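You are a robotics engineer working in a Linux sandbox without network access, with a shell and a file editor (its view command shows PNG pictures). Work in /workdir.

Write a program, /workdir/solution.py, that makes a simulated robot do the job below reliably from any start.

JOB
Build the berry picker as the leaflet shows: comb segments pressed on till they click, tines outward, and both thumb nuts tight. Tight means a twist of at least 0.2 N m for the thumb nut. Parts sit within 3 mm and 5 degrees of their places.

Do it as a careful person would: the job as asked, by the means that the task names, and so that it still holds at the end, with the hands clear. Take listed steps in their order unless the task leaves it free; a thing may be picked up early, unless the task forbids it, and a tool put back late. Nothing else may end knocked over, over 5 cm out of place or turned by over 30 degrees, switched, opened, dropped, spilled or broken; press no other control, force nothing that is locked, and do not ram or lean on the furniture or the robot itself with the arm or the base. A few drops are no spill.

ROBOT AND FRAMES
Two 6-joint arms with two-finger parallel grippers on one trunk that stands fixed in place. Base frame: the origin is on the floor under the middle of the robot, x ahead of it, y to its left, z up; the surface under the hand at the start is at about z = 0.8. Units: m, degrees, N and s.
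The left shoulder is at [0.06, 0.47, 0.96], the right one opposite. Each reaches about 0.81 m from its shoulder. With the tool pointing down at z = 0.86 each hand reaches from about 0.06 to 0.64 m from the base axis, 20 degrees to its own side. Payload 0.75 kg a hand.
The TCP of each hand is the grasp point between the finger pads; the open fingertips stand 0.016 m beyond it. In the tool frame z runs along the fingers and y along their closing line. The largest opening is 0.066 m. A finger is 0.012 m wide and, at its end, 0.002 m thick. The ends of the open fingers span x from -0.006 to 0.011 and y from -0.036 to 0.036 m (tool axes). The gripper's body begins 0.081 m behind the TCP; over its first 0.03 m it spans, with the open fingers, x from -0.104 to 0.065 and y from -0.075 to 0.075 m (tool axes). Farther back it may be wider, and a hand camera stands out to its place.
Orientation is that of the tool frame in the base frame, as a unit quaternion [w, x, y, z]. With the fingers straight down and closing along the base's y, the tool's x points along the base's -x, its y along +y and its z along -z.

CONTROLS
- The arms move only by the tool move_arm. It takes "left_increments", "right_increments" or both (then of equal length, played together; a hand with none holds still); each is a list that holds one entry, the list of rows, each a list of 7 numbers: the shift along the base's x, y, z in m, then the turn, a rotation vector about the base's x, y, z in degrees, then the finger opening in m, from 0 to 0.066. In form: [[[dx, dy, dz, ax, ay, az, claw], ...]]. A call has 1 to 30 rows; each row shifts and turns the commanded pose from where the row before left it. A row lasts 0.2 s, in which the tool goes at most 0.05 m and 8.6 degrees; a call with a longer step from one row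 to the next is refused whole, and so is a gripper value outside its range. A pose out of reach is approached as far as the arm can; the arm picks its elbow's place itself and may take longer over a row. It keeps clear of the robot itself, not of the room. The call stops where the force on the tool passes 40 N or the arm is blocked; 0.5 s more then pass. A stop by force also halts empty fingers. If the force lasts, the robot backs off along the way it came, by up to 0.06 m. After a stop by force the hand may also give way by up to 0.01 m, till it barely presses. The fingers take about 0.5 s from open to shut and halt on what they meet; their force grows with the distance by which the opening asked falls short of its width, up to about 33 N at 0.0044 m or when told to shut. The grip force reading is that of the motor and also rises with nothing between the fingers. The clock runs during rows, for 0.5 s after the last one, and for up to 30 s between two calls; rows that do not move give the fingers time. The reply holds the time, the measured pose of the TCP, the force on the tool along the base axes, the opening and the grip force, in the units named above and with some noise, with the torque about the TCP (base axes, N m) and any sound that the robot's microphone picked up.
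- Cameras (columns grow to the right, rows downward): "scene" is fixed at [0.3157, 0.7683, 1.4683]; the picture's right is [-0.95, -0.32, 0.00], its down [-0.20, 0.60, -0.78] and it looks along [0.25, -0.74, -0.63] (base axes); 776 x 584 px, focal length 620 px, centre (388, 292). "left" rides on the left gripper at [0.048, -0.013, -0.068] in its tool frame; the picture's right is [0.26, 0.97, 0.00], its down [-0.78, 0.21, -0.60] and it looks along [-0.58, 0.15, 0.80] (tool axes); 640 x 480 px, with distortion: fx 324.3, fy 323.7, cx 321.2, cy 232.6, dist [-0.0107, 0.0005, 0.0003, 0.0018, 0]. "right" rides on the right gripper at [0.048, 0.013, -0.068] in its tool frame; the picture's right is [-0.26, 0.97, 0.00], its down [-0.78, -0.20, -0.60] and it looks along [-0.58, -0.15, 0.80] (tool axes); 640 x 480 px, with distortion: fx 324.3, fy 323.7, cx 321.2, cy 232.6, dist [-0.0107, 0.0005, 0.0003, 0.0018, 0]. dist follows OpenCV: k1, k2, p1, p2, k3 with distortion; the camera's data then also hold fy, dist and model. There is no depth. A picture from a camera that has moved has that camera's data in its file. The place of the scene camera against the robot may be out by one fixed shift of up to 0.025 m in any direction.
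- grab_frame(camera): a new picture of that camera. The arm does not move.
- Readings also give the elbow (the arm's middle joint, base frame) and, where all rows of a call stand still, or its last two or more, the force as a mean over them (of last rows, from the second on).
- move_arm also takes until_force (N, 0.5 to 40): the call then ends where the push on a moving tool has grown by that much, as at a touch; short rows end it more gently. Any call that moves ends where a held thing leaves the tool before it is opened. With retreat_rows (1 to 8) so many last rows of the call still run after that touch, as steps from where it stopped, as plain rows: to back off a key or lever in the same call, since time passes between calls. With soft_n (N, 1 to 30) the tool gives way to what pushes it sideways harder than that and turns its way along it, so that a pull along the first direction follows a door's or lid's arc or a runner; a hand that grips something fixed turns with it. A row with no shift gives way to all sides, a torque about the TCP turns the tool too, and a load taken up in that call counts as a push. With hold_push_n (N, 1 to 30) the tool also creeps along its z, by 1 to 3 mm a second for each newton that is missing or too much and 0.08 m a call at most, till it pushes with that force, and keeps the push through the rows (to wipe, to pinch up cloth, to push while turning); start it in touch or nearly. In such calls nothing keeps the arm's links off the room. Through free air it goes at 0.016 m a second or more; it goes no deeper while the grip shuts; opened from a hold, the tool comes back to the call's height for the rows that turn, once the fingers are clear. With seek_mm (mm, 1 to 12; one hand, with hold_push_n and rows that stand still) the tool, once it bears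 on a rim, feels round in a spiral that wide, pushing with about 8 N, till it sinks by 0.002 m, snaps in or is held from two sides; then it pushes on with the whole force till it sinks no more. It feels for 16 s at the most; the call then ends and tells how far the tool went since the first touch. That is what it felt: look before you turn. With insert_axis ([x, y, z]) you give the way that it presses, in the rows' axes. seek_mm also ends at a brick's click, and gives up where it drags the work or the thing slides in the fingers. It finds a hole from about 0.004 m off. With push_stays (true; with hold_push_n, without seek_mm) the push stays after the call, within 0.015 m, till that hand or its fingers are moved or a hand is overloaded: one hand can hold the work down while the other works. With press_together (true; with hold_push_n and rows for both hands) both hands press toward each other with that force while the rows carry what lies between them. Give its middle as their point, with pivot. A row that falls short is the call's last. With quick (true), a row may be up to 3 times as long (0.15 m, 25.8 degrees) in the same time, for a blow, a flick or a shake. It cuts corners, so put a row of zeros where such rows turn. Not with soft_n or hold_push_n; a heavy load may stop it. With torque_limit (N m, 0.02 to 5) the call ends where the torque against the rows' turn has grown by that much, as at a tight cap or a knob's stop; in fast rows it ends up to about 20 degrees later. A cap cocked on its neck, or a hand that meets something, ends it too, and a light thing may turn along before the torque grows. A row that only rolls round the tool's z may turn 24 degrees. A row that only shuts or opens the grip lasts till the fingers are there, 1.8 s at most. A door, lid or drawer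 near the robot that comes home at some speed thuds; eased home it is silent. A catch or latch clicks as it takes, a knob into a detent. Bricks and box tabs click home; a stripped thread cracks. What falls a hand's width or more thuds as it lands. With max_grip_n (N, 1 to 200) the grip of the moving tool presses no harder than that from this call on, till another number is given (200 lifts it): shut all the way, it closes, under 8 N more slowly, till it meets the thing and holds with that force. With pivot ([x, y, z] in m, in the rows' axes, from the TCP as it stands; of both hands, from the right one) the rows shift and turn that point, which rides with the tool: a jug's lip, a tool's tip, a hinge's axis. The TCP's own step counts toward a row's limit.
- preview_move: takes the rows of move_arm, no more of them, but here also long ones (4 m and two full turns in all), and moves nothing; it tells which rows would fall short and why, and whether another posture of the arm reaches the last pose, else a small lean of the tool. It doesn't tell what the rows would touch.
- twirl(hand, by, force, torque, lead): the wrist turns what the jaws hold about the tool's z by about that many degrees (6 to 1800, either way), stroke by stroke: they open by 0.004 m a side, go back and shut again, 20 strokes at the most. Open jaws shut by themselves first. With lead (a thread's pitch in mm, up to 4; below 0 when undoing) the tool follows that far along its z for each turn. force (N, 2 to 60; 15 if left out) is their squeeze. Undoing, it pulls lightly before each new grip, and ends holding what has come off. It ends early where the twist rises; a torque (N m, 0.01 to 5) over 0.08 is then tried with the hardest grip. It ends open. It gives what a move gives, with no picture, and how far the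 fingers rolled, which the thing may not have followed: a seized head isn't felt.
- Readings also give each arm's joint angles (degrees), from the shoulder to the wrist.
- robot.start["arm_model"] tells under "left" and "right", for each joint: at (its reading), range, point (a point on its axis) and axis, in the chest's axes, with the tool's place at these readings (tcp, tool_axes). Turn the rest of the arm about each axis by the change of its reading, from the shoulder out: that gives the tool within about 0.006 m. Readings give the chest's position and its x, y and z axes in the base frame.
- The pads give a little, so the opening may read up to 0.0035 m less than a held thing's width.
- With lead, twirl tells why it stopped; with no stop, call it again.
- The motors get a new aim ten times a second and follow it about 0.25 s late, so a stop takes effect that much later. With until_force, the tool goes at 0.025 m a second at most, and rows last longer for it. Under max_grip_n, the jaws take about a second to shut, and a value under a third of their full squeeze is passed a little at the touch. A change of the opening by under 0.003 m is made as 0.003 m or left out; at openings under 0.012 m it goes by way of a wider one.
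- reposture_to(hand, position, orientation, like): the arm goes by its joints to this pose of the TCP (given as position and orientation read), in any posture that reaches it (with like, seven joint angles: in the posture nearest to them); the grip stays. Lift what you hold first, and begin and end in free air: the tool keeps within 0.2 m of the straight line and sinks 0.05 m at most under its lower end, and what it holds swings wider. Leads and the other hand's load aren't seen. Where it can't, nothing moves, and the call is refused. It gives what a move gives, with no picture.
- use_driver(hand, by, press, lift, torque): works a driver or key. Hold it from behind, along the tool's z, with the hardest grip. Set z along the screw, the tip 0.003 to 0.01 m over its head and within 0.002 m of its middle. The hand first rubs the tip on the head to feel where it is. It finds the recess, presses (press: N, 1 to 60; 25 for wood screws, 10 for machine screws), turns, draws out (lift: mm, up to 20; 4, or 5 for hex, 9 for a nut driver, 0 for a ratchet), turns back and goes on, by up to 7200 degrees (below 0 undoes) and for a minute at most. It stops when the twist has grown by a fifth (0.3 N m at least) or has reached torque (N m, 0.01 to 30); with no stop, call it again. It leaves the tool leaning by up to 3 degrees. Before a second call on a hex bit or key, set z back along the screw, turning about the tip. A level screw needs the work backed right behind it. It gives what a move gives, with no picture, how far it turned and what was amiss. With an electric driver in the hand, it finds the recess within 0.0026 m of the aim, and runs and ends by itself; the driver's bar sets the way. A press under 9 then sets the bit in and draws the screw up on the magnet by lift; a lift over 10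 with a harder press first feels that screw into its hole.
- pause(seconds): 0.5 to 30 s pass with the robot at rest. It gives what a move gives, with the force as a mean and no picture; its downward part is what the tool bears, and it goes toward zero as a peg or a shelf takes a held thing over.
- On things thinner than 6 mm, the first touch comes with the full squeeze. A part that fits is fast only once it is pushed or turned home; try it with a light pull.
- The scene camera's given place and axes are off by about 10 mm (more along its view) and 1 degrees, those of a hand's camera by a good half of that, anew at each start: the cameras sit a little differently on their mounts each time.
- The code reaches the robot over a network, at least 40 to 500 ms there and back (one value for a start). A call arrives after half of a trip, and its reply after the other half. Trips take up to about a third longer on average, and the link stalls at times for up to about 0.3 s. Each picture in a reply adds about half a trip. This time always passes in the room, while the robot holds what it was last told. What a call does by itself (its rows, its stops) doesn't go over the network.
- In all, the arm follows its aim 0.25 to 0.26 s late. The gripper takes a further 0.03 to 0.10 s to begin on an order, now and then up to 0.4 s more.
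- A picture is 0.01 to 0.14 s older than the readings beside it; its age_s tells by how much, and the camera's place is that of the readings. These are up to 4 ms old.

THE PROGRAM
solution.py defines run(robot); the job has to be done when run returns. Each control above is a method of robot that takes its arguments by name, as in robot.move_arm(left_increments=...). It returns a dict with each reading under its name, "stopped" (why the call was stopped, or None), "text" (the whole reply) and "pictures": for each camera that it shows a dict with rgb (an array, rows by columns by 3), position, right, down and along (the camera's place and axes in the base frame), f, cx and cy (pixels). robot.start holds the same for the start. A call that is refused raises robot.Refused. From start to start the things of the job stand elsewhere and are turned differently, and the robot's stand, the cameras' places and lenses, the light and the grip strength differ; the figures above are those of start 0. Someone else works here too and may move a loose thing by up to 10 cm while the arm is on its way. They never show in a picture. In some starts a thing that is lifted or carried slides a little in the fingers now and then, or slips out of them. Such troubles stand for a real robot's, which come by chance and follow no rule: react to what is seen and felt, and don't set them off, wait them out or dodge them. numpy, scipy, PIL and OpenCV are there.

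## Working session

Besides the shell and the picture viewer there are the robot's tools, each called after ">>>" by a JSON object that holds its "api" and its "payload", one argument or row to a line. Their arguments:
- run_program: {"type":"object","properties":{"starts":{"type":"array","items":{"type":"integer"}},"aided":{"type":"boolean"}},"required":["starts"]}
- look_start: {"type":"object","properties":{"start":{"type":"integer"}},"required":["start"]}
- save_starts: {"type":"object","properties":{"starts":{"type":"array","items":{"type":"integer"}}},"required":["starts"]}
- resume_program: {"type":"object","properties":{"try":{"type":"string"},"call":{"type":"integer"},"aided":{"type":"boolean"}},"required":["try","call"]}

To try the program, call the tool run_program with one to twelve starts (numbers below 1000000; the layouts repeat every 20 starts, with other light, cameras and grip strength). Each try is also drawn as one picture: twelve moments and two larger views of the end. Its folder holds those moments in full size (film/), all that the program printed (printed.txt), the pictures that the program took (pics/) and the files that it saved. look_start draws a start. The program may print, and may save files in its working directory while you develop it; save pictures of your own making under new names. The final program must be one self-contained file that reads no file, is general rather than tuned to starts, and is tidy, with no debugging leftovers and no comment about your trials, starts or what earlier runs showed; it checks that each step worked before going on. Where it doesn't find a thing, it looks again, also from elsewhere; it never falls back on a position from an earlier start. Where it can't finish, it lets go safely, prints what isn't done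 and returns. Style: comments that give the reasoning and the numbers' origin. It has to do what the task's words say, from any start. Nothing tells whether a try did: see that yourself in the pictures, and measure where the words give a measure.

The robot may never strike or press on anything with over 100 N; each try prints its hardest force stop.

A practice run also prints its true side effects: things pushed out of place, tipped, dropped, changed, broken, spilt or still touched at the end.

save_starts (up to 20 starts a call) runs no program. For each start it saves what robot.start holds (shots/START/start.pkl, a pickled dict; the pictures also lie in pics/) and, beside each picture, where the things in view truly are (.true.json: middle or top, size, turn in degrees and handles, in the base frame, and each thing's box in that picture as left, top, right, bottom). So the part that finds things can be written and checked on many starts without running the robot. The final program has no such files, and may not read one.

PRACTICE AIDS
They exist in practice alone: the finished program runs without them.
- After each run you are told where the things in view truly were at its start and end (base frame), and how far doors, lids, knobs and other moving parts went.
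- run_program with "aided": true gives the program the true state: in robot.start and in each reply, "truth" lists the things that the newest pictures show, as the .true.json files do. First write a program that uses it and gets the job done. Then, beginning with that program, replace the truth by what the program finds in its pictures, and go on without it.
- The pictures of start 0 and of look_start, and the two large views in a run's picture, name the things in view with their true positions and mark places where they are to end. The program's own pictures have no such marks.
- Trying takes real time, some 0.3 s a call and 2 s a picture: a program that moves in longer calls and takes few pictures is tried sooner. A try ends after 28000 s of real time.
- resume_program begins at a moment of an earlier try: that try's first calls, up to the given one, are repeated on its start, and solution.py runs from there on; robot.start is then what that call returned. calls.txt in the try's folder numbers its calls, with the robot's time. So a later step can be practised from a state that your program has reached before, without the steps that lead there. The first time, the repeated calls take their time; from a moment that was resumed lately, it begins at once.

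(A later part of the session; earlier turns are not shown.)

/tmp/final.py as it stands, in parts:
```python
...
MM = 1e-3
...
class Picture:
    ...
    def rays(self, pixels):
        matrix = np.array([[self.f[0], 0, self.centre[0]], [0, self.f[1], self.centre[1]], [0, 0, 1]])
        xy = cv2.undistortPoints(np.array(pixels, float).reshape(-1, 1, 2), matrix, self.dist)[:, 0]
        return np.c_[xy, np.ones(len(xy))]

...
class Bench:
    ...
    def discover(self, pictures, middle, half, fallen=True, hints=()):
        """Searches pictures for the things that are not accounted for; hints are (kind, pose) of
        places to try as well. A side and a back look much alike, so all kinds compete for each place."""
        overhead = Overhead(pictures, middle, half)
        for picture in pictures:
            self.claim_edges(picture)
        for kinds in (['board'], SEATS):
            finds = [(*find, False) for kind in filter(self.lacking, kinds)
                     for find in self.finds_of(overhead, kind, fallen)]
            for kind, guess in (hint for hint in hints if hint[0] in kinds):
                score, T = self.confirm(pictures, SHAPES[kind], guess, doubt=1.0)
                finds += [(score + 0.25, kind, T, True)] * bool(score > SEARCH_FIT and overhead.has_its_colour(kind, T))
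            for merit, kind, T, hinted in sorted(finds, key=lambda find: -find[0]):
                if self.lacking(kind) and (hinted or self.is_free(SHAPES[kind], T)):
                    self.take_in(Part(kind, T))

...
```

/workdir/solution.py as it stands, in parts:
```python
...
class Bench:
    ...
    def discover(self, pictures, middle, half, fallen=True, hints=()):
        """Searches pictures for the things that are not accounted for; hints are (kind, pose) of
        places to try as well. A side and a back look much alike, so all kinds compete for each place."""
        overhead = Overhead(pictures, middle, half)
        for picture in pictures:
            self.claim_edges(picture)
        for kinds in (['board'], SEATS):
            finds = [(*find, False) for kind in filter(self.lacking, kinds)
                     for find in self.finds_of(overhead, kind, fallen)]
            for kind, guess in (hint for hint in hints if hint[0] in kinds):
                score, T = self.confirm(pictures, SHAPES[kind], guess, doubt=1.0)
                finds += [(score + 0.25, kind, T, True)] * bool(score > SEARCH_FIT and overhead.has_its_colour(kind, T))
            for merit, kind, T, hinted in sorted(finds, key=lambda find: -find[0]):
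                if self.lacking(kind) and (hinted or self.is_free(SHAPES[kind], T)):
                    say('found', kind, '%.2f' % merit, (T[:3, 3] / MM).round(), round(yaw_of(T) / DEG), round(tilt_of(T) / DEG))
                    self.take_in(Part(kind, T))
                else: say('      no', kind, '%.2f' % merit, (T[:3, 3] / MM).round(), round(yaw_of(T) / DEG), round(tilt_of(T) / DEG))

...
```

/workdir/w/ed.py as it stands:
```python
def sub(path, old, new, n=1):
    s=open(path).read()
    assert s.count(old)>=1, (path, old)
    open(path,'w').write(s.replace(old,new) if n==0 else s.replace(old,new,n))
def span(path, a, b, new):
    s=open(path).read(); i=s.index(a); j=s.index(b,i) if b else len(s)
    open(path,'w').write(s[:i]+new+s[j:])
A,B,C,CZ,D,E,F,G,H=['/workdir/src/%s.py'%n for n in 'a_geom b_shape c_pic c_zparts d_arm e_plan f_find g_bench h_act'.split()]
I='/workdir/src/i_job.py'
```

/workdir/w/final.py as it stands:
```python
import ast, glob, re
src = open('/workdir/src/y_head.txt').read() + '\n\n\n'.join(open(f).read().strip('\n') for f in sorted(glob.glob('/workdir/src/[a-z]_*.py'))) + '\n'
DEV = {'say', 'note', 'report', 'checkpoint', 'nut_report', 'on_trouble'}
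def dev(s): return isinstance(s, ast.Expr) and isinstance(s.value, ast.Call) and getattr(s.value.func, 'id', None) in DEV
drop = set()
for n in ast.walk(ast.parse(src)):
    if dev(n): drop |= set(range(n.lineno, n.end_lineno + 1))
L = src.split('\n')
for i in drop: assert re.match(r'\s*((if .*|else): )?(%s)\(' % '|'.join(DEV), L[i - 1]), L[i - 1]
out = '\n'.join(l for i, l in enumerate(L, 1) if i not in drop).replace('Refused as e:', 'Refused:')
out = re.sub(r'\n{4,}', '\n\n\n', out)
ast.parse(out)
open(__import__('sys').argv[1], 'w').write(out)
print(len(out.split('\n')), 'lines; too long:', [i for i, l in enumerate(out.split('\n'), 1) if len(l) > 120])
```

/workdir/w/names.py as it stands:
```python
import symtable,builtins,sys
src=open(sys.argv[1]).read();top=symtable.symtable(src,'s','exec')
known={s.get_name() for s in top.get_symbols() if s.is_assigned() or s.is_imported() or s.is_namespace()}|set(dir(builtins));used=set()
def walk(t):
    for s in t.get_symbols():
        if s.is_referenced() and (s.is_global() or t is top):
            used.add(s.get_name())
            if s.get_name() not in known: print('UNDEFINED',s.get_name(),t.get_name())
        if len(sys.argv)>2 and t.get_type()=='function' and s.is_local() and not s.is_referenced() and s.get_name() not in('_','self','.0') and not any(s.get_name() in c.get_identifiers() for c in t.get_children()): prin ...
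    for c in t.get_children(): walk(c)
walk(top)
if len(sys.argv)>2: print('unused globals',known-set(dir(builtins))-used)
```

```bash
cd /workdir && python w/final.py /tmp/final.py && python w/names.py /tmp/final.py; sed -n '108,470p' /tmp/final.py
```

```text
2587 lines; too long: []


# ---------------------------------------------------------------------------
# Models of the parts: points along their edges, and convex solids that hide
# edges from a camera and that the hand has to keep clear of.
# ---------------------------------------------------------------------------
WOOD, RED, YELLOW, BLACK, METAL, HOLE, BOARD, TINE = range(8)
# How much an edge counts in a fit. Bright metal mirrors its ground, which shifts its outline.
TRUST = np.array([1, 1, 1, 1, 0.7, 1, 1, 0.06])


class Shape:
    """Built in mm, kept in m."""

    def __init__(self):
        self.rows, self.solids, self.corners = [], [], []

    def edge(self, a, b, n1, n2, stuff, pitch=3.0, radius=0.0, count=None):
        """An edge between faces with normals n1 and n2, or (radius) a round bar's flank."""
        a, b = np.array(a, float), np.array(b, float)
        count = count or max(2, int(round(np.linalg.norm(b - a) / pitch)))
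        for s in (np.arange(count) + 0.7) / (count + 0.4):
            self.rows.append([*(a + s * (b - a)) * MM, *unit(b - a), *n1, *n2, radius * MM, stuff])

    def ring(self, centre, axis, radius, stuff, count=12):
        """A rim: of a cylinder's end that faces along axis, or of a hole."""
        u = unit(np.cross(axis, X if abs(axis[0]) < 0.9 else Y))
        for angle in (np.arange(count) + 0.5) * 2 * np.pi / count:
            out = rot(np.array(axis) * angle) @ u
            self.rows.append([*(centre + radius * out) * MM, *np.cross(axis, out), *axis,
                              *(axis if stuff == HOLE else out), 0, stuff])
            if stuff == HOLE:
                self.rows[-1][9:12] = out

    def solid(self, outline, axis, low, high):
        """A convex prism; outline runs anticlockwise round the axis (0, 1 or 2)."""
        u, v, w = np.roll(np.eye(3), -axis - 1, axis=0)
        ring = np.array(outline, float) @ [u, v]
        normals = unit(np.cross(np.roll(ring, -1, axis=0) - ring, w))
        self.solids.append((np.vstack([normals, w, -w]),
                            np.r_[(normals * ring).sum(1), high, -low] * MM))
        self.corners.append(np.vstack([ring + low * w, ring + high * w]) * MM)

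    def prism(self, outline, axis, low, high, stuff, pieces=None, pitch=3.0):
        """A prism with its edges; pieces splits an outline that is not convex."""
        u, v, w = np.roll(np.eye(3), -axis - 1, axis=0)
        ring = np.array(outline, float) @ [u, v]
        normals = unit(np.cross(np.roll(ring, -1, axis=0) - ring, w))
        for i, (a, b) in enumerate(zip(ring, np.roll(ring, -1, axis=0))):
            self.edge(a + low * w, b + low * w, normals[i], -w, stuff, pitch)
            self.edge(a + high * w, b + high * w, normals[i], w, stuff, pitch)
            if np.cross(normals[i - 1], normals[i]) @ w > 0:
                self.edge(a + low * w, a + high * w, normals[i - 1], normals[i], stuff, pitch)
        for piece in pieces or [outline]:
            self.solid(piece, axis, low, high)

    def box(self, xs, ys, zs, stuff, pitch=3.0):
        outline = [(xs[0], ys[0]), (xs[1], ys[0]), (xs[1], ys[1]), (xs[0], ys[1])]
        self.prism(outline, 2, *zs, stuff, pitch=pitch)

    def bar(self, centre, axis, low, high, radius, stuff, pitch=3.0, cone=0.0):
        """A round bar along an axis; its last stretch of length cone tapers."""
        u, v, w = np.roll(np.eye(3), -axis - 1, axis=0)
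        c = centre[0] * u + centre[1] * v
        for side in (-1, 1):
            self.edge(c + low * w, c + (high - cone) * w, w, w, stuff, pitch, side * radius)
        angles = np.arange(8) * np.pi / 4
        self.solid(np.c_[np.cos(angles), np.sin(angles)] * radius + centre, axis, low, high)

    def lump(self, corners, stuff, pitch=3.0):
        """The convex body round some corners."""
        corners = np.array(corners, float)
        hull = ConvexHull(corners)
        normals = hull.equations[:, :3]
        for i, k in itertools.product(range(len(normals)), range(3)):
            j = hull.neighbors[i, k]
            if i < j and normals[i] @ normals[j] < 0.95:
                self.edge(*corners[np.delete(hull.simplices[i], k)], normals[i], normals[j], stuff, pitch)
        self.solids.append((normals, -hull.equations[:, 3] * MM))
        self.corners.append(corners * MM)

    def add(self, other, T):
        rows = np.array(other.rows)
        turned = (rows[:, :12].reshape(-1, 4, 3) @ T[:3, :3].T).reshape(-1, 12)
        turned[:, :3] += T[:3, 3]
        self.rows += np.c_[turned, rows[:, 12:]].tolist()
        self.solids += [(n @ T[:3, :3].T, b + n @ T[:3, :3].T @ T[:3, 3]) for n, b in other.solids]
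        self.corners += [apply(T, c) for c in other.corners]

    def done(self):
        rows = np.array(self.rows)
        self.points, self.tangents = rows[:, 0:3], rows[:, 3:6]
        self.n1, self.n2, self.radius = rows[:, 6:9], rows[:, 9:12], rows[:, 12]
        self.stuff = rows[:, 13].astype(int)
        # All solids get the same number of faces, so that they are tested in one go.
        most = max(len(b) for _, b in self.solids)
        self.faces = np.array([np.resize(n, (most, 3)) for n, _ in self.solids])
        self.offsets = np.array([np.resize(b, most) for _, b in self.solids])
        self.hull = np.vstack(self.corners)
        self.probes = np.vstack([self.hull, (self.points + np.cross(self.tangents, (0.6, 0.64, 0.48))
                                             * self.radius[:, None])[::2]])
        self.low, self.high = self.hull.min(0), self.hull.max(0)
        self.middle, self.span = (self.low + self.high) / 2, np.linalg.norm(self.high - self.low) / 2
        return self

    def outline(self, eye):
        """Edge points as seen from eye: place, way out of the part, and whether
        the point is on the outline (else on a crease) and faces the eye at all."""
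        view = unit(eye - self.points)
        across = unit(np.cross(self.tangents, view))
        points = self.points + across * self.radius[:, None]
        f1, f2 = (self.n1 * view).sum(1), (self.n2 * view).sum(1)
        is_round, is_hole = self.radius != 0, self.stuff == HOLE
        out = np.where(is_round[:, None], across * np.sign(self.radius)[:, None], self.n1 + self.n2)
        out[is_hole] = self.n2[is_hole]
        rim = is_round | is_hole | (np.minimum(f1, f2) < 0)
        seen = np.where(is_hole, f1 > 0.3, is_round | (np.maximum(f1, f2) > 0.03))
        return points, across * np.sign((across * out).sum(1))[:, None], rim, seen

    def hides(self, points, eye, slack=0.3 * MM):
        """Which of the lines from points to eye pass through the part."""
        start = np.einsum('sfk,nk->nsf', self.faces, points) - self.offsets + slack
        end = self.faces @ eye - self.offsets + slack
        with np.errstate(divide='ignore', invalid='ignore'):
            cross = start / (start - end)
        enter = np.where(start > 0, np.where(end < 0, cross, 2.0), 0.0).max(2)
        leave = np.where((start <= 0) & (end > 0), cross, 1.0).min(2)
        return (enter < leave).any(1)

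    def heights(self, T, points):
        """How high the part at pose T reaches where the points lie, seen from above."""
        normals = self.faces @ T[:3, :3].T
        slack = self.offsets + normals @ T[:3, 3] - np.einsum('sfk,nk->nsf', normals[..., :2], points[:, :2])
        upward = normals[..., 2]
        tops = np.where(upward > 0.01, slack / np.maximum(upward, 0.01), np.inf).min(2)
        return np.where((upward * tops[..., None] < slack + 1e-6).all(2), tops, -np.inf).max(1)

    def distance(self, points, far):
        """About how far the nearest of the points lies outside the part, up to far."""
        points = points[((points > self.low - far) & (points < self.high + far)).all(1)]
        return (self.faces @ points.T - self.offsets[..., None]).max(1).min(initial=far)


def clearance(a, A, b, B, far=20 * MM):
    """About how far shape a at pose A is from shape b at pose B, up to far."""
    D = inv(A) @ B
    if np.linalg.norm(apply(D, b.middle) - a.middle) > a.span + b.span + far:
        return far
    return min(a.distance(apply(D, b.probes), far), b.distance(apply(inv(D), a.probes), far))


def overlap(a, A, b, B):
    """Whether the two shapes would have to pass through each other."""
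    cores = apply(inv(A) @ B, [corners.mean(0) for corners in b.corners])
    return clearance(a, A, b, B) < -3 * MM or a.distance(cores, 1 * MM) < -1 * MM


# ---------------------------------------------------------------------------
# Pictures, and fitting a model's edges to them.
# ---------------------------------------------------------------------------
class Picture:
    def __init__(self, data):
        self.rgb = np.asarray(data['rgb'])
        self.smooth = cv2.GaussianBlur(self.rgb.astype(np.float32), (0, 0), 0.6)
        self.f = np.array([data['f'], data.get('fy', data['f'])])
        self.centre = np.array([data['cx'], data['cy']])
        self.dist = np.array(data.get('dist', np.zeros(5)), float)
        u, _, vt = np.linalg.svd(np.c_[data['right'], data['down'], data['along']])
        self.told = pose(data['position'], u @ vt)
        self.free = np.ones(self.rgb.shape[:2], bool)           # not covered by the fingers
        self.claimed = np.zeros(self.rgb.shape[:2], np.uint8)   # on an edge of something known

    def project(self, points):
        """Pixels of points that are given in the camera's axes."""
        xy = points[..., :2] / np.maximum(points[..., 2:], 5 * MM)
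        x, y = np.moveaxis(np.clip(xy, -2, 2), -1, 0)
        k1, k2, p1, p2, k3 = self.dist
        r2 = x * x + y * y
        k = 1 + r2 * (k1 + r2 * (k2 + r2 * k3))
        return np.stack([x * k + 2 * p1 * x * y + p2 * (r2 + 2 * x * x),
                         y * k + 2 * p2 * x * y + p1 * (r2 + 2 * y * y)], -1) * self.f + self.centre

    def rays(self, pixels):
        matrix = np.array([[self.f[0], 0, self.centre[0]], [0, self.f[1], self.centre[1]], [0, 0, 1]])
        xy = cv2.undistortPoints(np.array(pixels, float).reshape(-1, 1, 2), matrix, self.dist)[:, 0]
        return np.c_[xy, np.ones(len(xy))]

    def shows(self, pixels, border=3):
        height, width = self.free.shape
        u, v = np.moveaxis(np.round(pixels).astype(int), -1, 0)
        inside = (u >= border) & (u < width - border) & (v >= border) & (v < height - border)
        return inside & self.free[v.clip(0, height - 1), u.clip(0, width - 1)]

    def sample(self, pixels, image=None):
        pixels = pixels.astype(np.float32)
        return cv2.remap(self.smooth if image is None else image, pixels[..., 0], pixels[..., 1],
                         cv2.INTER_CUBIC, borderMode=cv2.BORDER_REPLICATE)


def hues(rgb):
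    """log(R/G) and log(G/B), which a shadow leaves alone; the 12 calms the noise in the dark."""
    logs = np.log(np.maximum(rgb, 0) + 12)
    return logs[..., 0] - logs[..., 1], logs[..., 1] - logs[..., 2], logs.mean(-1)


def soft(value, low, high):
    return np.clip((value - low) / (high - low), 0, 1)


def likeness(stuff, inner, outer):
    """How well (0.1 to 1) the colours on the two sides of an outline suit the part's stuff."""
    (u1, v1, l1), (u0, v0, l0) = hues(inner), hues(outer)
    glare = soft(l1 - l0, 0.1, 0.3) * soft(inner.min(-1), 140, 190)
    dark = soft(inner.max(-1), 200, 150) * (0.5 + 0.5 * soft(l0 - l1, -0.1, 0.1))
    grey = soft(v0 - u0 - v1 + u1, 0.06, 0.16) * soft(np.abs(u1) + np.abs(v1), 0.22, 0.14) * soft(l1, 5.55, 5.4)
    suits = np.choose(stuff, [
        soft(u1 - u0 + 0.3 * (v1 - v0), -0.02, 0.1) * soft(u1, 0.6, 0.4),    # wood
        soft(u1 - u0, 0.03, 0.25) * soft(u1, 0.15, 0.35),                    # red
        np.maximum(soft(v1 - v0, 0.03, 0.2) * soft(v1, 0.15, 0.35), glare),  # yellow, brass
        np.maximum(dark, grey),                                              # black, grey in the sun
        np.ones_like(u1),                                                    # metal mirrors anything
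        soft(l0 - l1, 0.0, 0.2),                                             # hole
        soft(u0 - u1, 0.0, 0.08),                                            # green board
        np.ones_like(u1)])                                                   # tine
    return 0.1 + 0.9 * suits


def visible_edges(picture, shape, T, others=()):
    """The model's edge points that the picture can show, for the model at T in the camera's axes.
    others are (shape, pose in the camera's axes) of things that may stand in the way."""
    eye = inv(T)[:3, 3]
    points, out, rim, seen = shape.outline(eye)
    in_camera = apply(T, points)
    pixels = picture.project(in_camera)
    keep = np.flatnonzero(seen & picture.shows(pixels) & (in_camera[:, 2] > 15 * MM))
    keep = keep[~shape.hides(points[keep], eye)]
    for other, U in others:
        back = inv(U)
        keep = keep[~other.hides(apply(back, in_camera[keep]), back[:3, 3], slack=-0.5 * MM)]
    along = picture.project(apply(T, points[keep] + shape.tangents[keep] * 0.2 * MM)) - pixels[keep]
    normal = unit(along)[:, ::-1] * (1, -1)
    outward = picture.project(apply(T, points[keep] + out[keep] * 0.2 * MM)) - pixels[keep]
    normal *= np.where((normal * outward).sum(1) < 0, -1, 1)[:, None]
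    return keep, points[keep], pixels[keep], normal, rim[keep]


def edge_profiles(picture, pixels, normal, stuff, rim, reach):
    """Along each point's normal, at whole pixels from -reach to reach: how much there is an
    edge (0 to 1, only at the steepest places), and where exactly it lies."""
    steps = np.arange(-reach - 3, reach + 4)
    line = pixels[:, None] + normal[:, None] * steps[:, None]
    aside = normal[:, None, ::-1] * (1.2, -1.2)
    before, here, after = (picture.sample(line + k * aside) for k in (-1, 0, 1))
    colour = (before + here + after) / 3
    slope = np.linalg.norm(colour[:, 2:] - colour[:, :-2], axis=2) / 2
    left, middle, right = slope[:, 1:-3], slope[:, 2:-2], slope[:, 3:-1]
    peak = (middle > left) & (middle >= right) & picture.shows(line[:, 3:-3], 2)
    where = steps[3:-3] + np.clip(0.5 * (left - right) / np.minimum(left - 2 * middle + right, -1e-6), -0.5, 0.5)
    # An edge that crosses the model's edge at an angle is not that edge.
    skew = np.linalg.norm(after - before, axis=2)[:, 3:-3] / 2.4
    contrast = middle / (2.0 + 0.03 * colour[:, 3:-3].mean(2))
    worth = peak * contrast ** 2 / (1 + contrast ** 2) * soft(skew / (middle + 1), 0.7, 0.3)
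    worth *= 1 - 0.7 * picture.sample(line[:, 3:-3], picture.claimed)
    suits = likeness(stuff[:, None], colour[:, 1:-5], colour[:, 5:-1])
    return worth * np.where(rim[:, None], suits, 0.7), where


def pixel_slopes(picture, T, points, normal):
    """How far each edge point moves along its normal for a small step of T."""
    p = apply(T, points)
    n = normal * picture.f
    g = np.c_[n, -(n * p[:, :2]).sum(1) / p[:, 2]] / p[:, 2:] @ T[:3, :3]
    return np.c_[g, np.cross(points, g)]


class Fit:
    """A model's pose in the camera's axes (T), what the picture alone tells about it (info,
    with pull, the gradient at T), and the share of the edge points in view that were met (score).
    count is the number of these points, and firm that of those which are not on tines."""

    def __init__(self, T, stuff, score=0.0, info=np.zeros((6, 6)), pull=np.zeros(6)):
        self.T, self.score, self.info, self.pull = T, score, info, pull
        self.count, self.firm = len(stuff), np.sum(stuff != TINE)


# Edges are found to about 0.4 px, but neighbours err alike; so each counts as 1.2 px.
EDGE_NOISE = 1.2


def refine(picture, shape, T, guess, covariance, others=(), widths=(3.0, 1.8, 1.1, 0.8)):
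    """Draws the model from T onto the nearest edges, ever more narrowly."""
    prior = np.linalg.inv(covariance)
    for width in widths:
        keep, points, pixels, normal, rim = visible_edges(picture, shape, T, others)
        if len(keep) < 8:
            return Fit(guess, shape.stuff[keep])
        worth, where = edge_profiles(picture, pixels, normal, shape.stuff[keep], rim, int(2.5 * width) + 1)
        J = pixel_slopes(picture, T, points, normal)
        gone, step = between(guess, T), np.zeros(6)
        for _ in range(5):
            miss = where - (J @ step)[:, None]
            share = worth * np.exp(-0.5 * (miss / width) ** 2)
            met = share.max(1)
            share *= TRUST[shape.stuff[keep], None] / (share.sum(1, keepdims=True) + 0.15)
            info = (J.T * share.sum(1)) @ J / EDGE_NOISE ** 2
            pull = J.T @ (share * miss).sum(1) / EDGE_NOISE ** 2
            change = np.linalg.solve(info + prior, pull - prior @ (gone + step))
            step += change
        T = nudge(T, step)
    score = np.average(met, weights=np.sqrt(TRUST[shape.stuff[keep]]))
    return Fit(T, shape.stuff[keep], score, info, pull - info @ change)


def fit(picture, shape, guess, covariance, others=(), tries=3):
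    """The best pose near a guess. Many poses that the guess allows are scored against the edge
    profiles, the best ones are bred on, and the winners are refined."""
    keep, points, pixels, normal, rim = visible_edges(picture, shape, guess, others)
    if len(keep) < 8:
        return Fit(guess, shape.stuff[keep])
    rng = np.random.default_rng(len(keep))
    some = rng.permutation(len(keep))[:260]
    root = np.linalg.cholesky(covariance)
    J = pixel_slopes(picture, guess, points[some], normal[some]) @ root
    reach = int(np.clip(2.8 * np.percentile(np.linalg.norm(J, axis=1), 85), 5, 70))
    worth, _ = edge_profiles(picture, pixels[some], normal[some], shape.stuff[keep[some]], rim[some], reach)
    # In these axes the guess is a unit ball, and gain tells the pixels moved for a unit step.
    _, gain, axes = np.linalg.svd(J / np.sqrt(len(some)), full_matrices=False)
    J, root = J @ axes.T, root @ axes.T
    offsets = np.arange(-reach, reach + 1)
    rows = np.arange(len(some))
    crowd = rng.normal(size=(2500, 6)) * np.where(gain > 2, 1.2, 0.3)
    for width in (4.0, 3.0, 2.2, 1.6, 1.2):
        bell = np.exp(-0.5 * (np.arange(-10, 11) / width) ** 2)
        padded = np.pad(worth, ((0, 0), (10, 10)))
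        near = np.max([padded[:, i:i + len(offsets)] * b for i, b in enumerate(bell) if b > 0.05], axis=0)
        near[:, [0, -1]] = 0
        cells = np.clip(np.rint(crowd @ J.T).astype(int) + reach, 0, 2 * reach)
        scores = near[rows, cells].mean(1) - 0.004 * (crowd ** 2).sum(1)
        best = distinct(crowd[np.argsort(-scores)[:300]], gain, 1.5 * width, 10)
        jitter = rng.normal(size=(len(best), 90, 6)) * np.minimum(0.5 * width / gain, 0.5)
        jitter[:, 0] = 0
        crowd = (best[:, None] + jitter).reshape(-1, 6)
    fits = [refine(picture, shape, nudge(guess, root @ c), guess, covariance, others)
            for c in distinct(best, gain, 3.0, tries)]
    for f in fits:      # a pose must not gain by hiding the edges that don't suit it
        f.score *= min(f.count / len(keep), 1)
    return max(fits, key=lambda f: f.score - 0.004 * surprise(between(guess, f.T), covariance))


def distinct(crowd, gain, pixels, most):
    """The first few of the crowd that lie that many pixels from each other."""
    kept = []
    while len(crowd) and len(kept) < most:
        kept.append(crowd[0])
        crowd = crowd[np.linalg.norm((crowd - crowd[0]) * gain, axis=1) > pixels]
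    return np.array(kept)


def surprise(step, covariance):
    return step @ np.linalg.solve(covariance, step)


# ---------------------------------------------------------------------------
```

```bash
cd /workdir && cat src/f_find.py; python -m pyflakes /tmp/final.py 2>&1 | head; python - <<'E'
import ast,re,collections
s=open('/tmp/final.py').read(); t=ast.parse(s)
words=collections.Counter(re.findall(r'[A-Za-z_]\w*',re.sub(r'#.*','',s)))
for n in ast.walk(t):
    if isinstance(n,(ast.FunctionDef,ast.ClassDef)) and words[n.name]<2 and not n.name.startswith('__'): print('unused',n.name)
    if isinstance(n,ast.Name) and isinstance(n.ctx,ast.Store) and words[n.id]<2: print('unused var',n.id,n.lineno)
    if isinstance(n,ast.Attribute) and isinstance(n.ctx,ast.Store) and words[n.attr]<2: print('unused attr',n.attr,n.lineno)
for f in ast.walk(t):
    if isinstance(f,ast.FunctionDef):
        st={n.id for n in ast.walk(f) if isinstance(n,ast.Name) and isinstance(n.ctx,ast.Store)}|{a.arg for a in f.args.args}
        ld={n.id for n in ast.walk(f) if isinstance(n,ast.Name) and isinstance(n.ctx,ast.Load)}
        u=st-ld-{'_','self'}
        if u: print(f.name,u)
E
```

```text
# ---------------------------------------------------------------------------
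# Searching: pictures are laid onto level planes, where the top edges of an
# upright part look the same from everywhere and can be matched by a stencil.
# ---------------------------------------------------------------------------
CELL = 2 * MM
HEADINGS = np.arange(16) * np.pi / 8


@functools.lru_cache(None)
def stencil(shape):
    """A shape's edges from straight above: points, the headings out of the shape, and their stuff."""
    eye = Z * 100.0
    points, out, _, seen = shape.outline(eye)
    keep = seen & (np.abs(shape.tangents[:, 2]) < 0.3) & (shape.stuff != HOLE) & ~shape.hides(points, eye)
    if WOOD in shape.stuff:
        keep &= shape.stuff != METAL    # the floor's pegs are too fine for the cells
    keep = np.flatnonzero(keep)[::max(keep.sum() // 60, 1)]
    return points[keep], np.arctan2(out[keep, 1], out[keep, 0]), shape.stuff[keep]


class Overhead:
    """Several pictures of a square or oblong of the work frame."""

    def __init__(self, pictures, middle, half):
        axes = [np.arange(m - h, m + h, CELL) for m, h in zip(middle, half)]
        self.grid = np.stack(np.meshgrid(*axes, indexing='ij'), -1)
        self.pictures, self.known = pictures, {}

    def edges(self, level, stuff):
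        """For each heading and cell, how much the pictures show an edge of that stuff there."""
        if (level, stuff) not in self.known:
            points = np.dstack([self.grid, np.full(self.grid.shape[:2], level)])
            total = np.zeros((len(HEADINGS), *points.shape[:2]), np.float32)
            weights = np.full(points.shape[:2], 0.02, np.float32)
            for picture in self.pictures:
                local = apply(inv(picture.camera), points)
                pixels = picture.project(local)
                steep = (picture.camera[2, 3] - level) / np.linalg.norm(local, axis=2)
                weight = np.float32(steep ** 3 * (picture.shows(pixels, 6) & (local[..., 2] > 0.03) & (steep > 0.45)))
                column, row, columns, rows = cv2.boundingRect(np.uint8(weight > 0))
                if min(rows, columns) > 2:
                    box = np.s_[row:row + rows, column:column + columns]
                    total[:, box[0], box[1]] += weight[box] * edges_by_heading(picture.sample(pixels[box]), stuff)
                    weights += weight
            self.known[level, stuff] = np.uint8(255 * total / weights)
        return self.known[level, stuff]

    def shown_in(self, colour, points):
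        """The largest share of the points that any one picture shows in a colour."""
        most = 0
        for picture in self.pictures:
            pixels = picture.project(apply(inv(picture.camera), points))
            u, v, _ = hues(picture.sample(pixels[None])[0])
            suits = {BOARD: (u < -0.03) & (v - u > 0.14), RED: u > 0.3, YELLOW: v - u > 0.2}[colour]
            most = max(most, np.mean(picture.shows(pixels) & suits))
        return most

    def may_be_slot(self, T):
        """Along a rack's slot the board is hidden on both sides."""
        return all(self.shown_in(BOARD, apply(T, np.linspace((-35, y, 6), (35, y, 6), 15) * MM)) < 0.3
                   for y in (-13, 13))

    def has_its_colour(self, kind, T):
        """The edges of the board and the table might pass for those of a plain plate."""
        shape = SHAPES[kind]
        inside = apply(T, (shape.probes[::9] + shape.middle) / 2)
        return kind not in SLOTS or self.shown_in(shape.stuff[0], inside) > 0.5

    def search(self, shape, height, most, symmetry=1):
        """The likeliest poses of a shape that stands at a height, the best first, with their scores."""
        points, headings, stuff = stencil(shape)
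        levels = np.round((points[:, 2] + height) / (3 * MM)) * 3 * MM
        rim = int(np.linalg.norm(points[:, :2], axis=1).max() / CELL) + 1
        maps = {key: np.pad(self.edges(*key), ((0, 0), (rim, rim), (rim, rim))) for key in set(zip(levels, stuff))}
        # Each of the outline's four sides has to be there, or any long edge would pass for a part.
        sides = np.where(stuff == TINE, 4, np.rint(headings / (np.pi / 2)) % 4)
        sides = [np.flatnonzero(sides == side) for side in np.unique(sides)]
        rows, columns = self.grid.shape[:2]
        best, best_yaw = np.zeros((2, rows, columns), np.float32)
        for yaw in np.arange(0, 360 / symmetry, 3) * DEG:
            cells = np.rint((points @ rot(Z * yaw).T)[:, :2] / CELL).astype(int) + rim
            bins = np.rint((headings + yaw) / HEADINGS[1]).astype(int) % len(HEADINGS)
            score = np.ones((rows, columns), np.float32)
            for side in sides:
                total = np.zeros((rows, columns), np.uint16)
                for i in side:
                    total += maps[levels[i], stuff[i]][bins[i], cells[i, 0]:, cells[i, 1]:][:rows, :columns]
                score *= total * np.float32(0.9 / 255 / len(side)) + np.float32(0.1)
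            best_yaw[score > best] = yaw
            best = np.maximum(best, score)
        best, found = best ** (1 / len(sides)), []
        for _ in range(most):
            cell = np.unravel_index(best.argmax(), best.shape)
            found.append((best[cell], flat(*self.grid[cell], height, best_yaw[cell])))
            cv2.circle(best, (int(cell[1]), int(cell[0])), int(11 * MM / CELL), 0, -1)
        return found


def edges_by_heading(colour, stuff):
    u, v, light = hues(colour)
    if stuff == BLACK:      # a comb's head is about as bright as the board, but grey instead of green
        green = (v - u) / 2
        board = np.clip(np.percentile(green, 75), 0.09, 0.2)
        filled = soft(np.abs(green + 0.125 - board), 0.06, 0.025) * soft(light, 5.5, 5.3) * soft(np.abs(u), 0.25, 0.15)
    elif stuff == RED:      # a wall's top often borders on its own flank
        filled = soft(u, 0.35, 0.55)
    along_x, along_y = (cv2.Sobel(colour, cv2.CV_32F, *order) / 8 for order in ((0, 1), (1, 0)))
    xx, yy, xy = (along_x ** 2).sum(2), (along_y ** 2).sum(2), (along_x * along_y).sum(2)
    heading = 0.5 * np.arctan2(2 * xy, xx - yy)
    contrast = (xx + yy) / (4.0 + 0.06 * colour.mean(2)) ** 2
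    rows, columns = np.indices(heading.shape, np.float32)

    def beside(image):
        return (cv2.remap(image, columns + step * np.sin(heading), rows + step * np.cos(heading),
                          cv2.INTER_LINEAR, borderMode=cv2.BORDER_REPLICATE) for step in (-1.5, 1.5))
    agree = np.cos(heading - np.float32(HEADINGS)[:, None, None])
    if stuff in (BLACK, RED):
        behind, ahead = beside(np.float32(filled))
        suits = np.where(agree > 0, behind * (1 - 0.4 * ahead), ahead * (1 - 0.4 * behind))
        contrast *= 4
    else:
        behind, ahead = beside(colour)
        suits = np.where(agree > 0, likeness(stuff, behind, ahead), likeness(stuff, ahead, behind))
    return contrast / (1 + contrast) * suits * soft(np.abs(agree), 0.86, 0.97)


def resting(shape, T, parts):
    """The pose in which a shape settles from T: on the table, on the parts, or across their edges."""
    T = flat(*T[:2, 3], 0, yaw_of(T))
    points = np.vstack([np.linspace(corners, np.roll(corners, 2, 0), 12).reshape(-1, 3) for corners in shape.corners]
                       + [shape.probes])
    ground = np.full(len(points), SHAPES['board'].low[2])
    for part in parts:
        if np.linalg.norm(apply(part.T, part.shape.middle) - apply(T, shape.middle)) < part.shape.span + shape.span:
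            ground = np.maximum(ground, part.shape.heights(part.T, apply(T, points)))
    # Its middle sinks as low as it can, by a shift and two tilts, with no point underground.
    lift = np.c_[np.ones(len(points)), points[:, 1], -points[:, 0]]
    z, *tilt = linprog((1, 0, 0), -lift, points[:, 2] - ground, bounds=(-0.5, 0.5)).x
    return nudge(T, np.r_[0, 0, z, tilt, 0])
python3.13: No module named pyflakes
unused rays
strains {'arm'}
best {'grasp', 'arm'}
discover {'merit'}
```

```bash
cd /workdir/w; python - <<'E'
from ed import *
span(C,"    def rays(self, pixels):","    def shows","")
span(B,"            self.rows.append([*(centre + radius * out) * MM","\n    def solid","            self.rows.append([*(centre + radius * out) * MM, *np.cross(axis, out), *axis, *out, 0, stuff])\n")
sub(G,"""            for merit, kind, T, hinted in sorted(finds""","""            for _, kind, T, hinted in sorted(finds""")
sub(G,"'%.2f' % merit","'%.2f' % _",0)
E
cd ..; python w/final.py solution.py && python w/names.py solution.py; python -c "import solution"; grep -n "print(\|Trouble(" solution.py | cut -c1-170; grep -nE "start[ s]|trial|run [0-9]|practice|truth" solution.py; head -14 solution.py; cp solution.py w/final_v1.py
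```

```text
2579 lines; too long: []
745:class Trouble(Exception):
1280:    raise Trouble('no fingertip gets there')
1666:            raise Trouble('no free way for the %s arm' % arm.name)
1668:            raise Trouble('the %s arm was stopped on its way' % arm.name)
1744:        raise Trouble('the floor of the picker is nowhere to be seen')
1869:            raise Trouble('the board is nowhere to be seen')
1891:            raise Trouble('no hand can look there')
2041:            raise Trouble('the %s sits too crooked in the fingers' % arm.load.kind)
2056:            raise Trouble('the %s meets something before it is down' % part.kind)
2074:        raise Trouble('there is no place to put the %s down' % arm.load.kind)
2082:            raise Trouble('the %s is not to be seen in the fingers' % arm.load.kind)
2120:            raise Trouble('the comb does not click')
2127:                raise Trouble('the comb has missed its studs')
2163:                    raise Trouble('the %s is held up on its way in' % kind)
2185:        raise Trouble('the %s does not go on' % kind)
2226:            raise Trouble('no hand can turn the nut')
2245:                raise Trouble('the hand was stopped at the nut')
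2260:                raise Trouble('the fingers missed the nut')
2285:                    print('The thumb nut is tight, at about %.2f N m.' % twist)
2292:        raise Trouble('the nut does not get tight')
2310:        raise Trouble('the gate is not to be made out')
2340:                return print('The gate hangs %.1f mm off the middle.' % abs(offset / MM))
2343:        raise Trouble('the gate hangs off the middle')
2465:                    raise Trouble('no %s can be brought to its place' % kind)
2478:        raise Trouble('the %s gets no nearer to its place' % kind)
2519:                print('Trying again:', trouble)
2522:        raise Trouble('a step has gone wrong %d times' % ATTEMPTS)
2530:                print('In its place:', NAMES[kind])
2566:                print('While clearing the hands:', trouble)
2575:        print('Giving up:', error)
2578:    print('Not done: ' + '; '.join(undone) if undone else 'The berry picker is built.')
226:        start = np.einsum('sfk,nk->nsf', self.faces, points) - self.offsets + slack
229:            cross = start / (start - end)
230:        enter = np.where(start > 0, np.where(end < 0, cross, 2.0), 0.0).max(2)
231:        leave = np.where((start <= 0) & (end > 0), cross, 1.0).min(2)
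761:        start = robot.start
1186:            if at_start + at_end + grasp.price < limit:
1187:                limit = at_start + at_end + grasp.price
1952:        tool = carry.start @ grasp.T
2330:        """While the nuts are turned, the gate starts to swing and creeps along its axle, where it has
"""Builds the berry picker in the leaflet's order: six comb segments, the clamp bar, both sides,
the back, the gate, the handle plate (called lid here) and two thumb nuts.

The holes leave a millimetre or less of play, while the arms are read wrong by several. So all is
measured with the hands' own cameras, by fitting models of the parts' edges to their pictures:
first the floor from all round, which tells each arm's errors, then the loose parts, and before
each fitting the held part together with the floor, so that the remaining errors drop out.
Each step is checked by sight, by sound or by twist, and is tried again if it has not worked.
"""
import functools
import itertools

import cv2
import numpy as np
```

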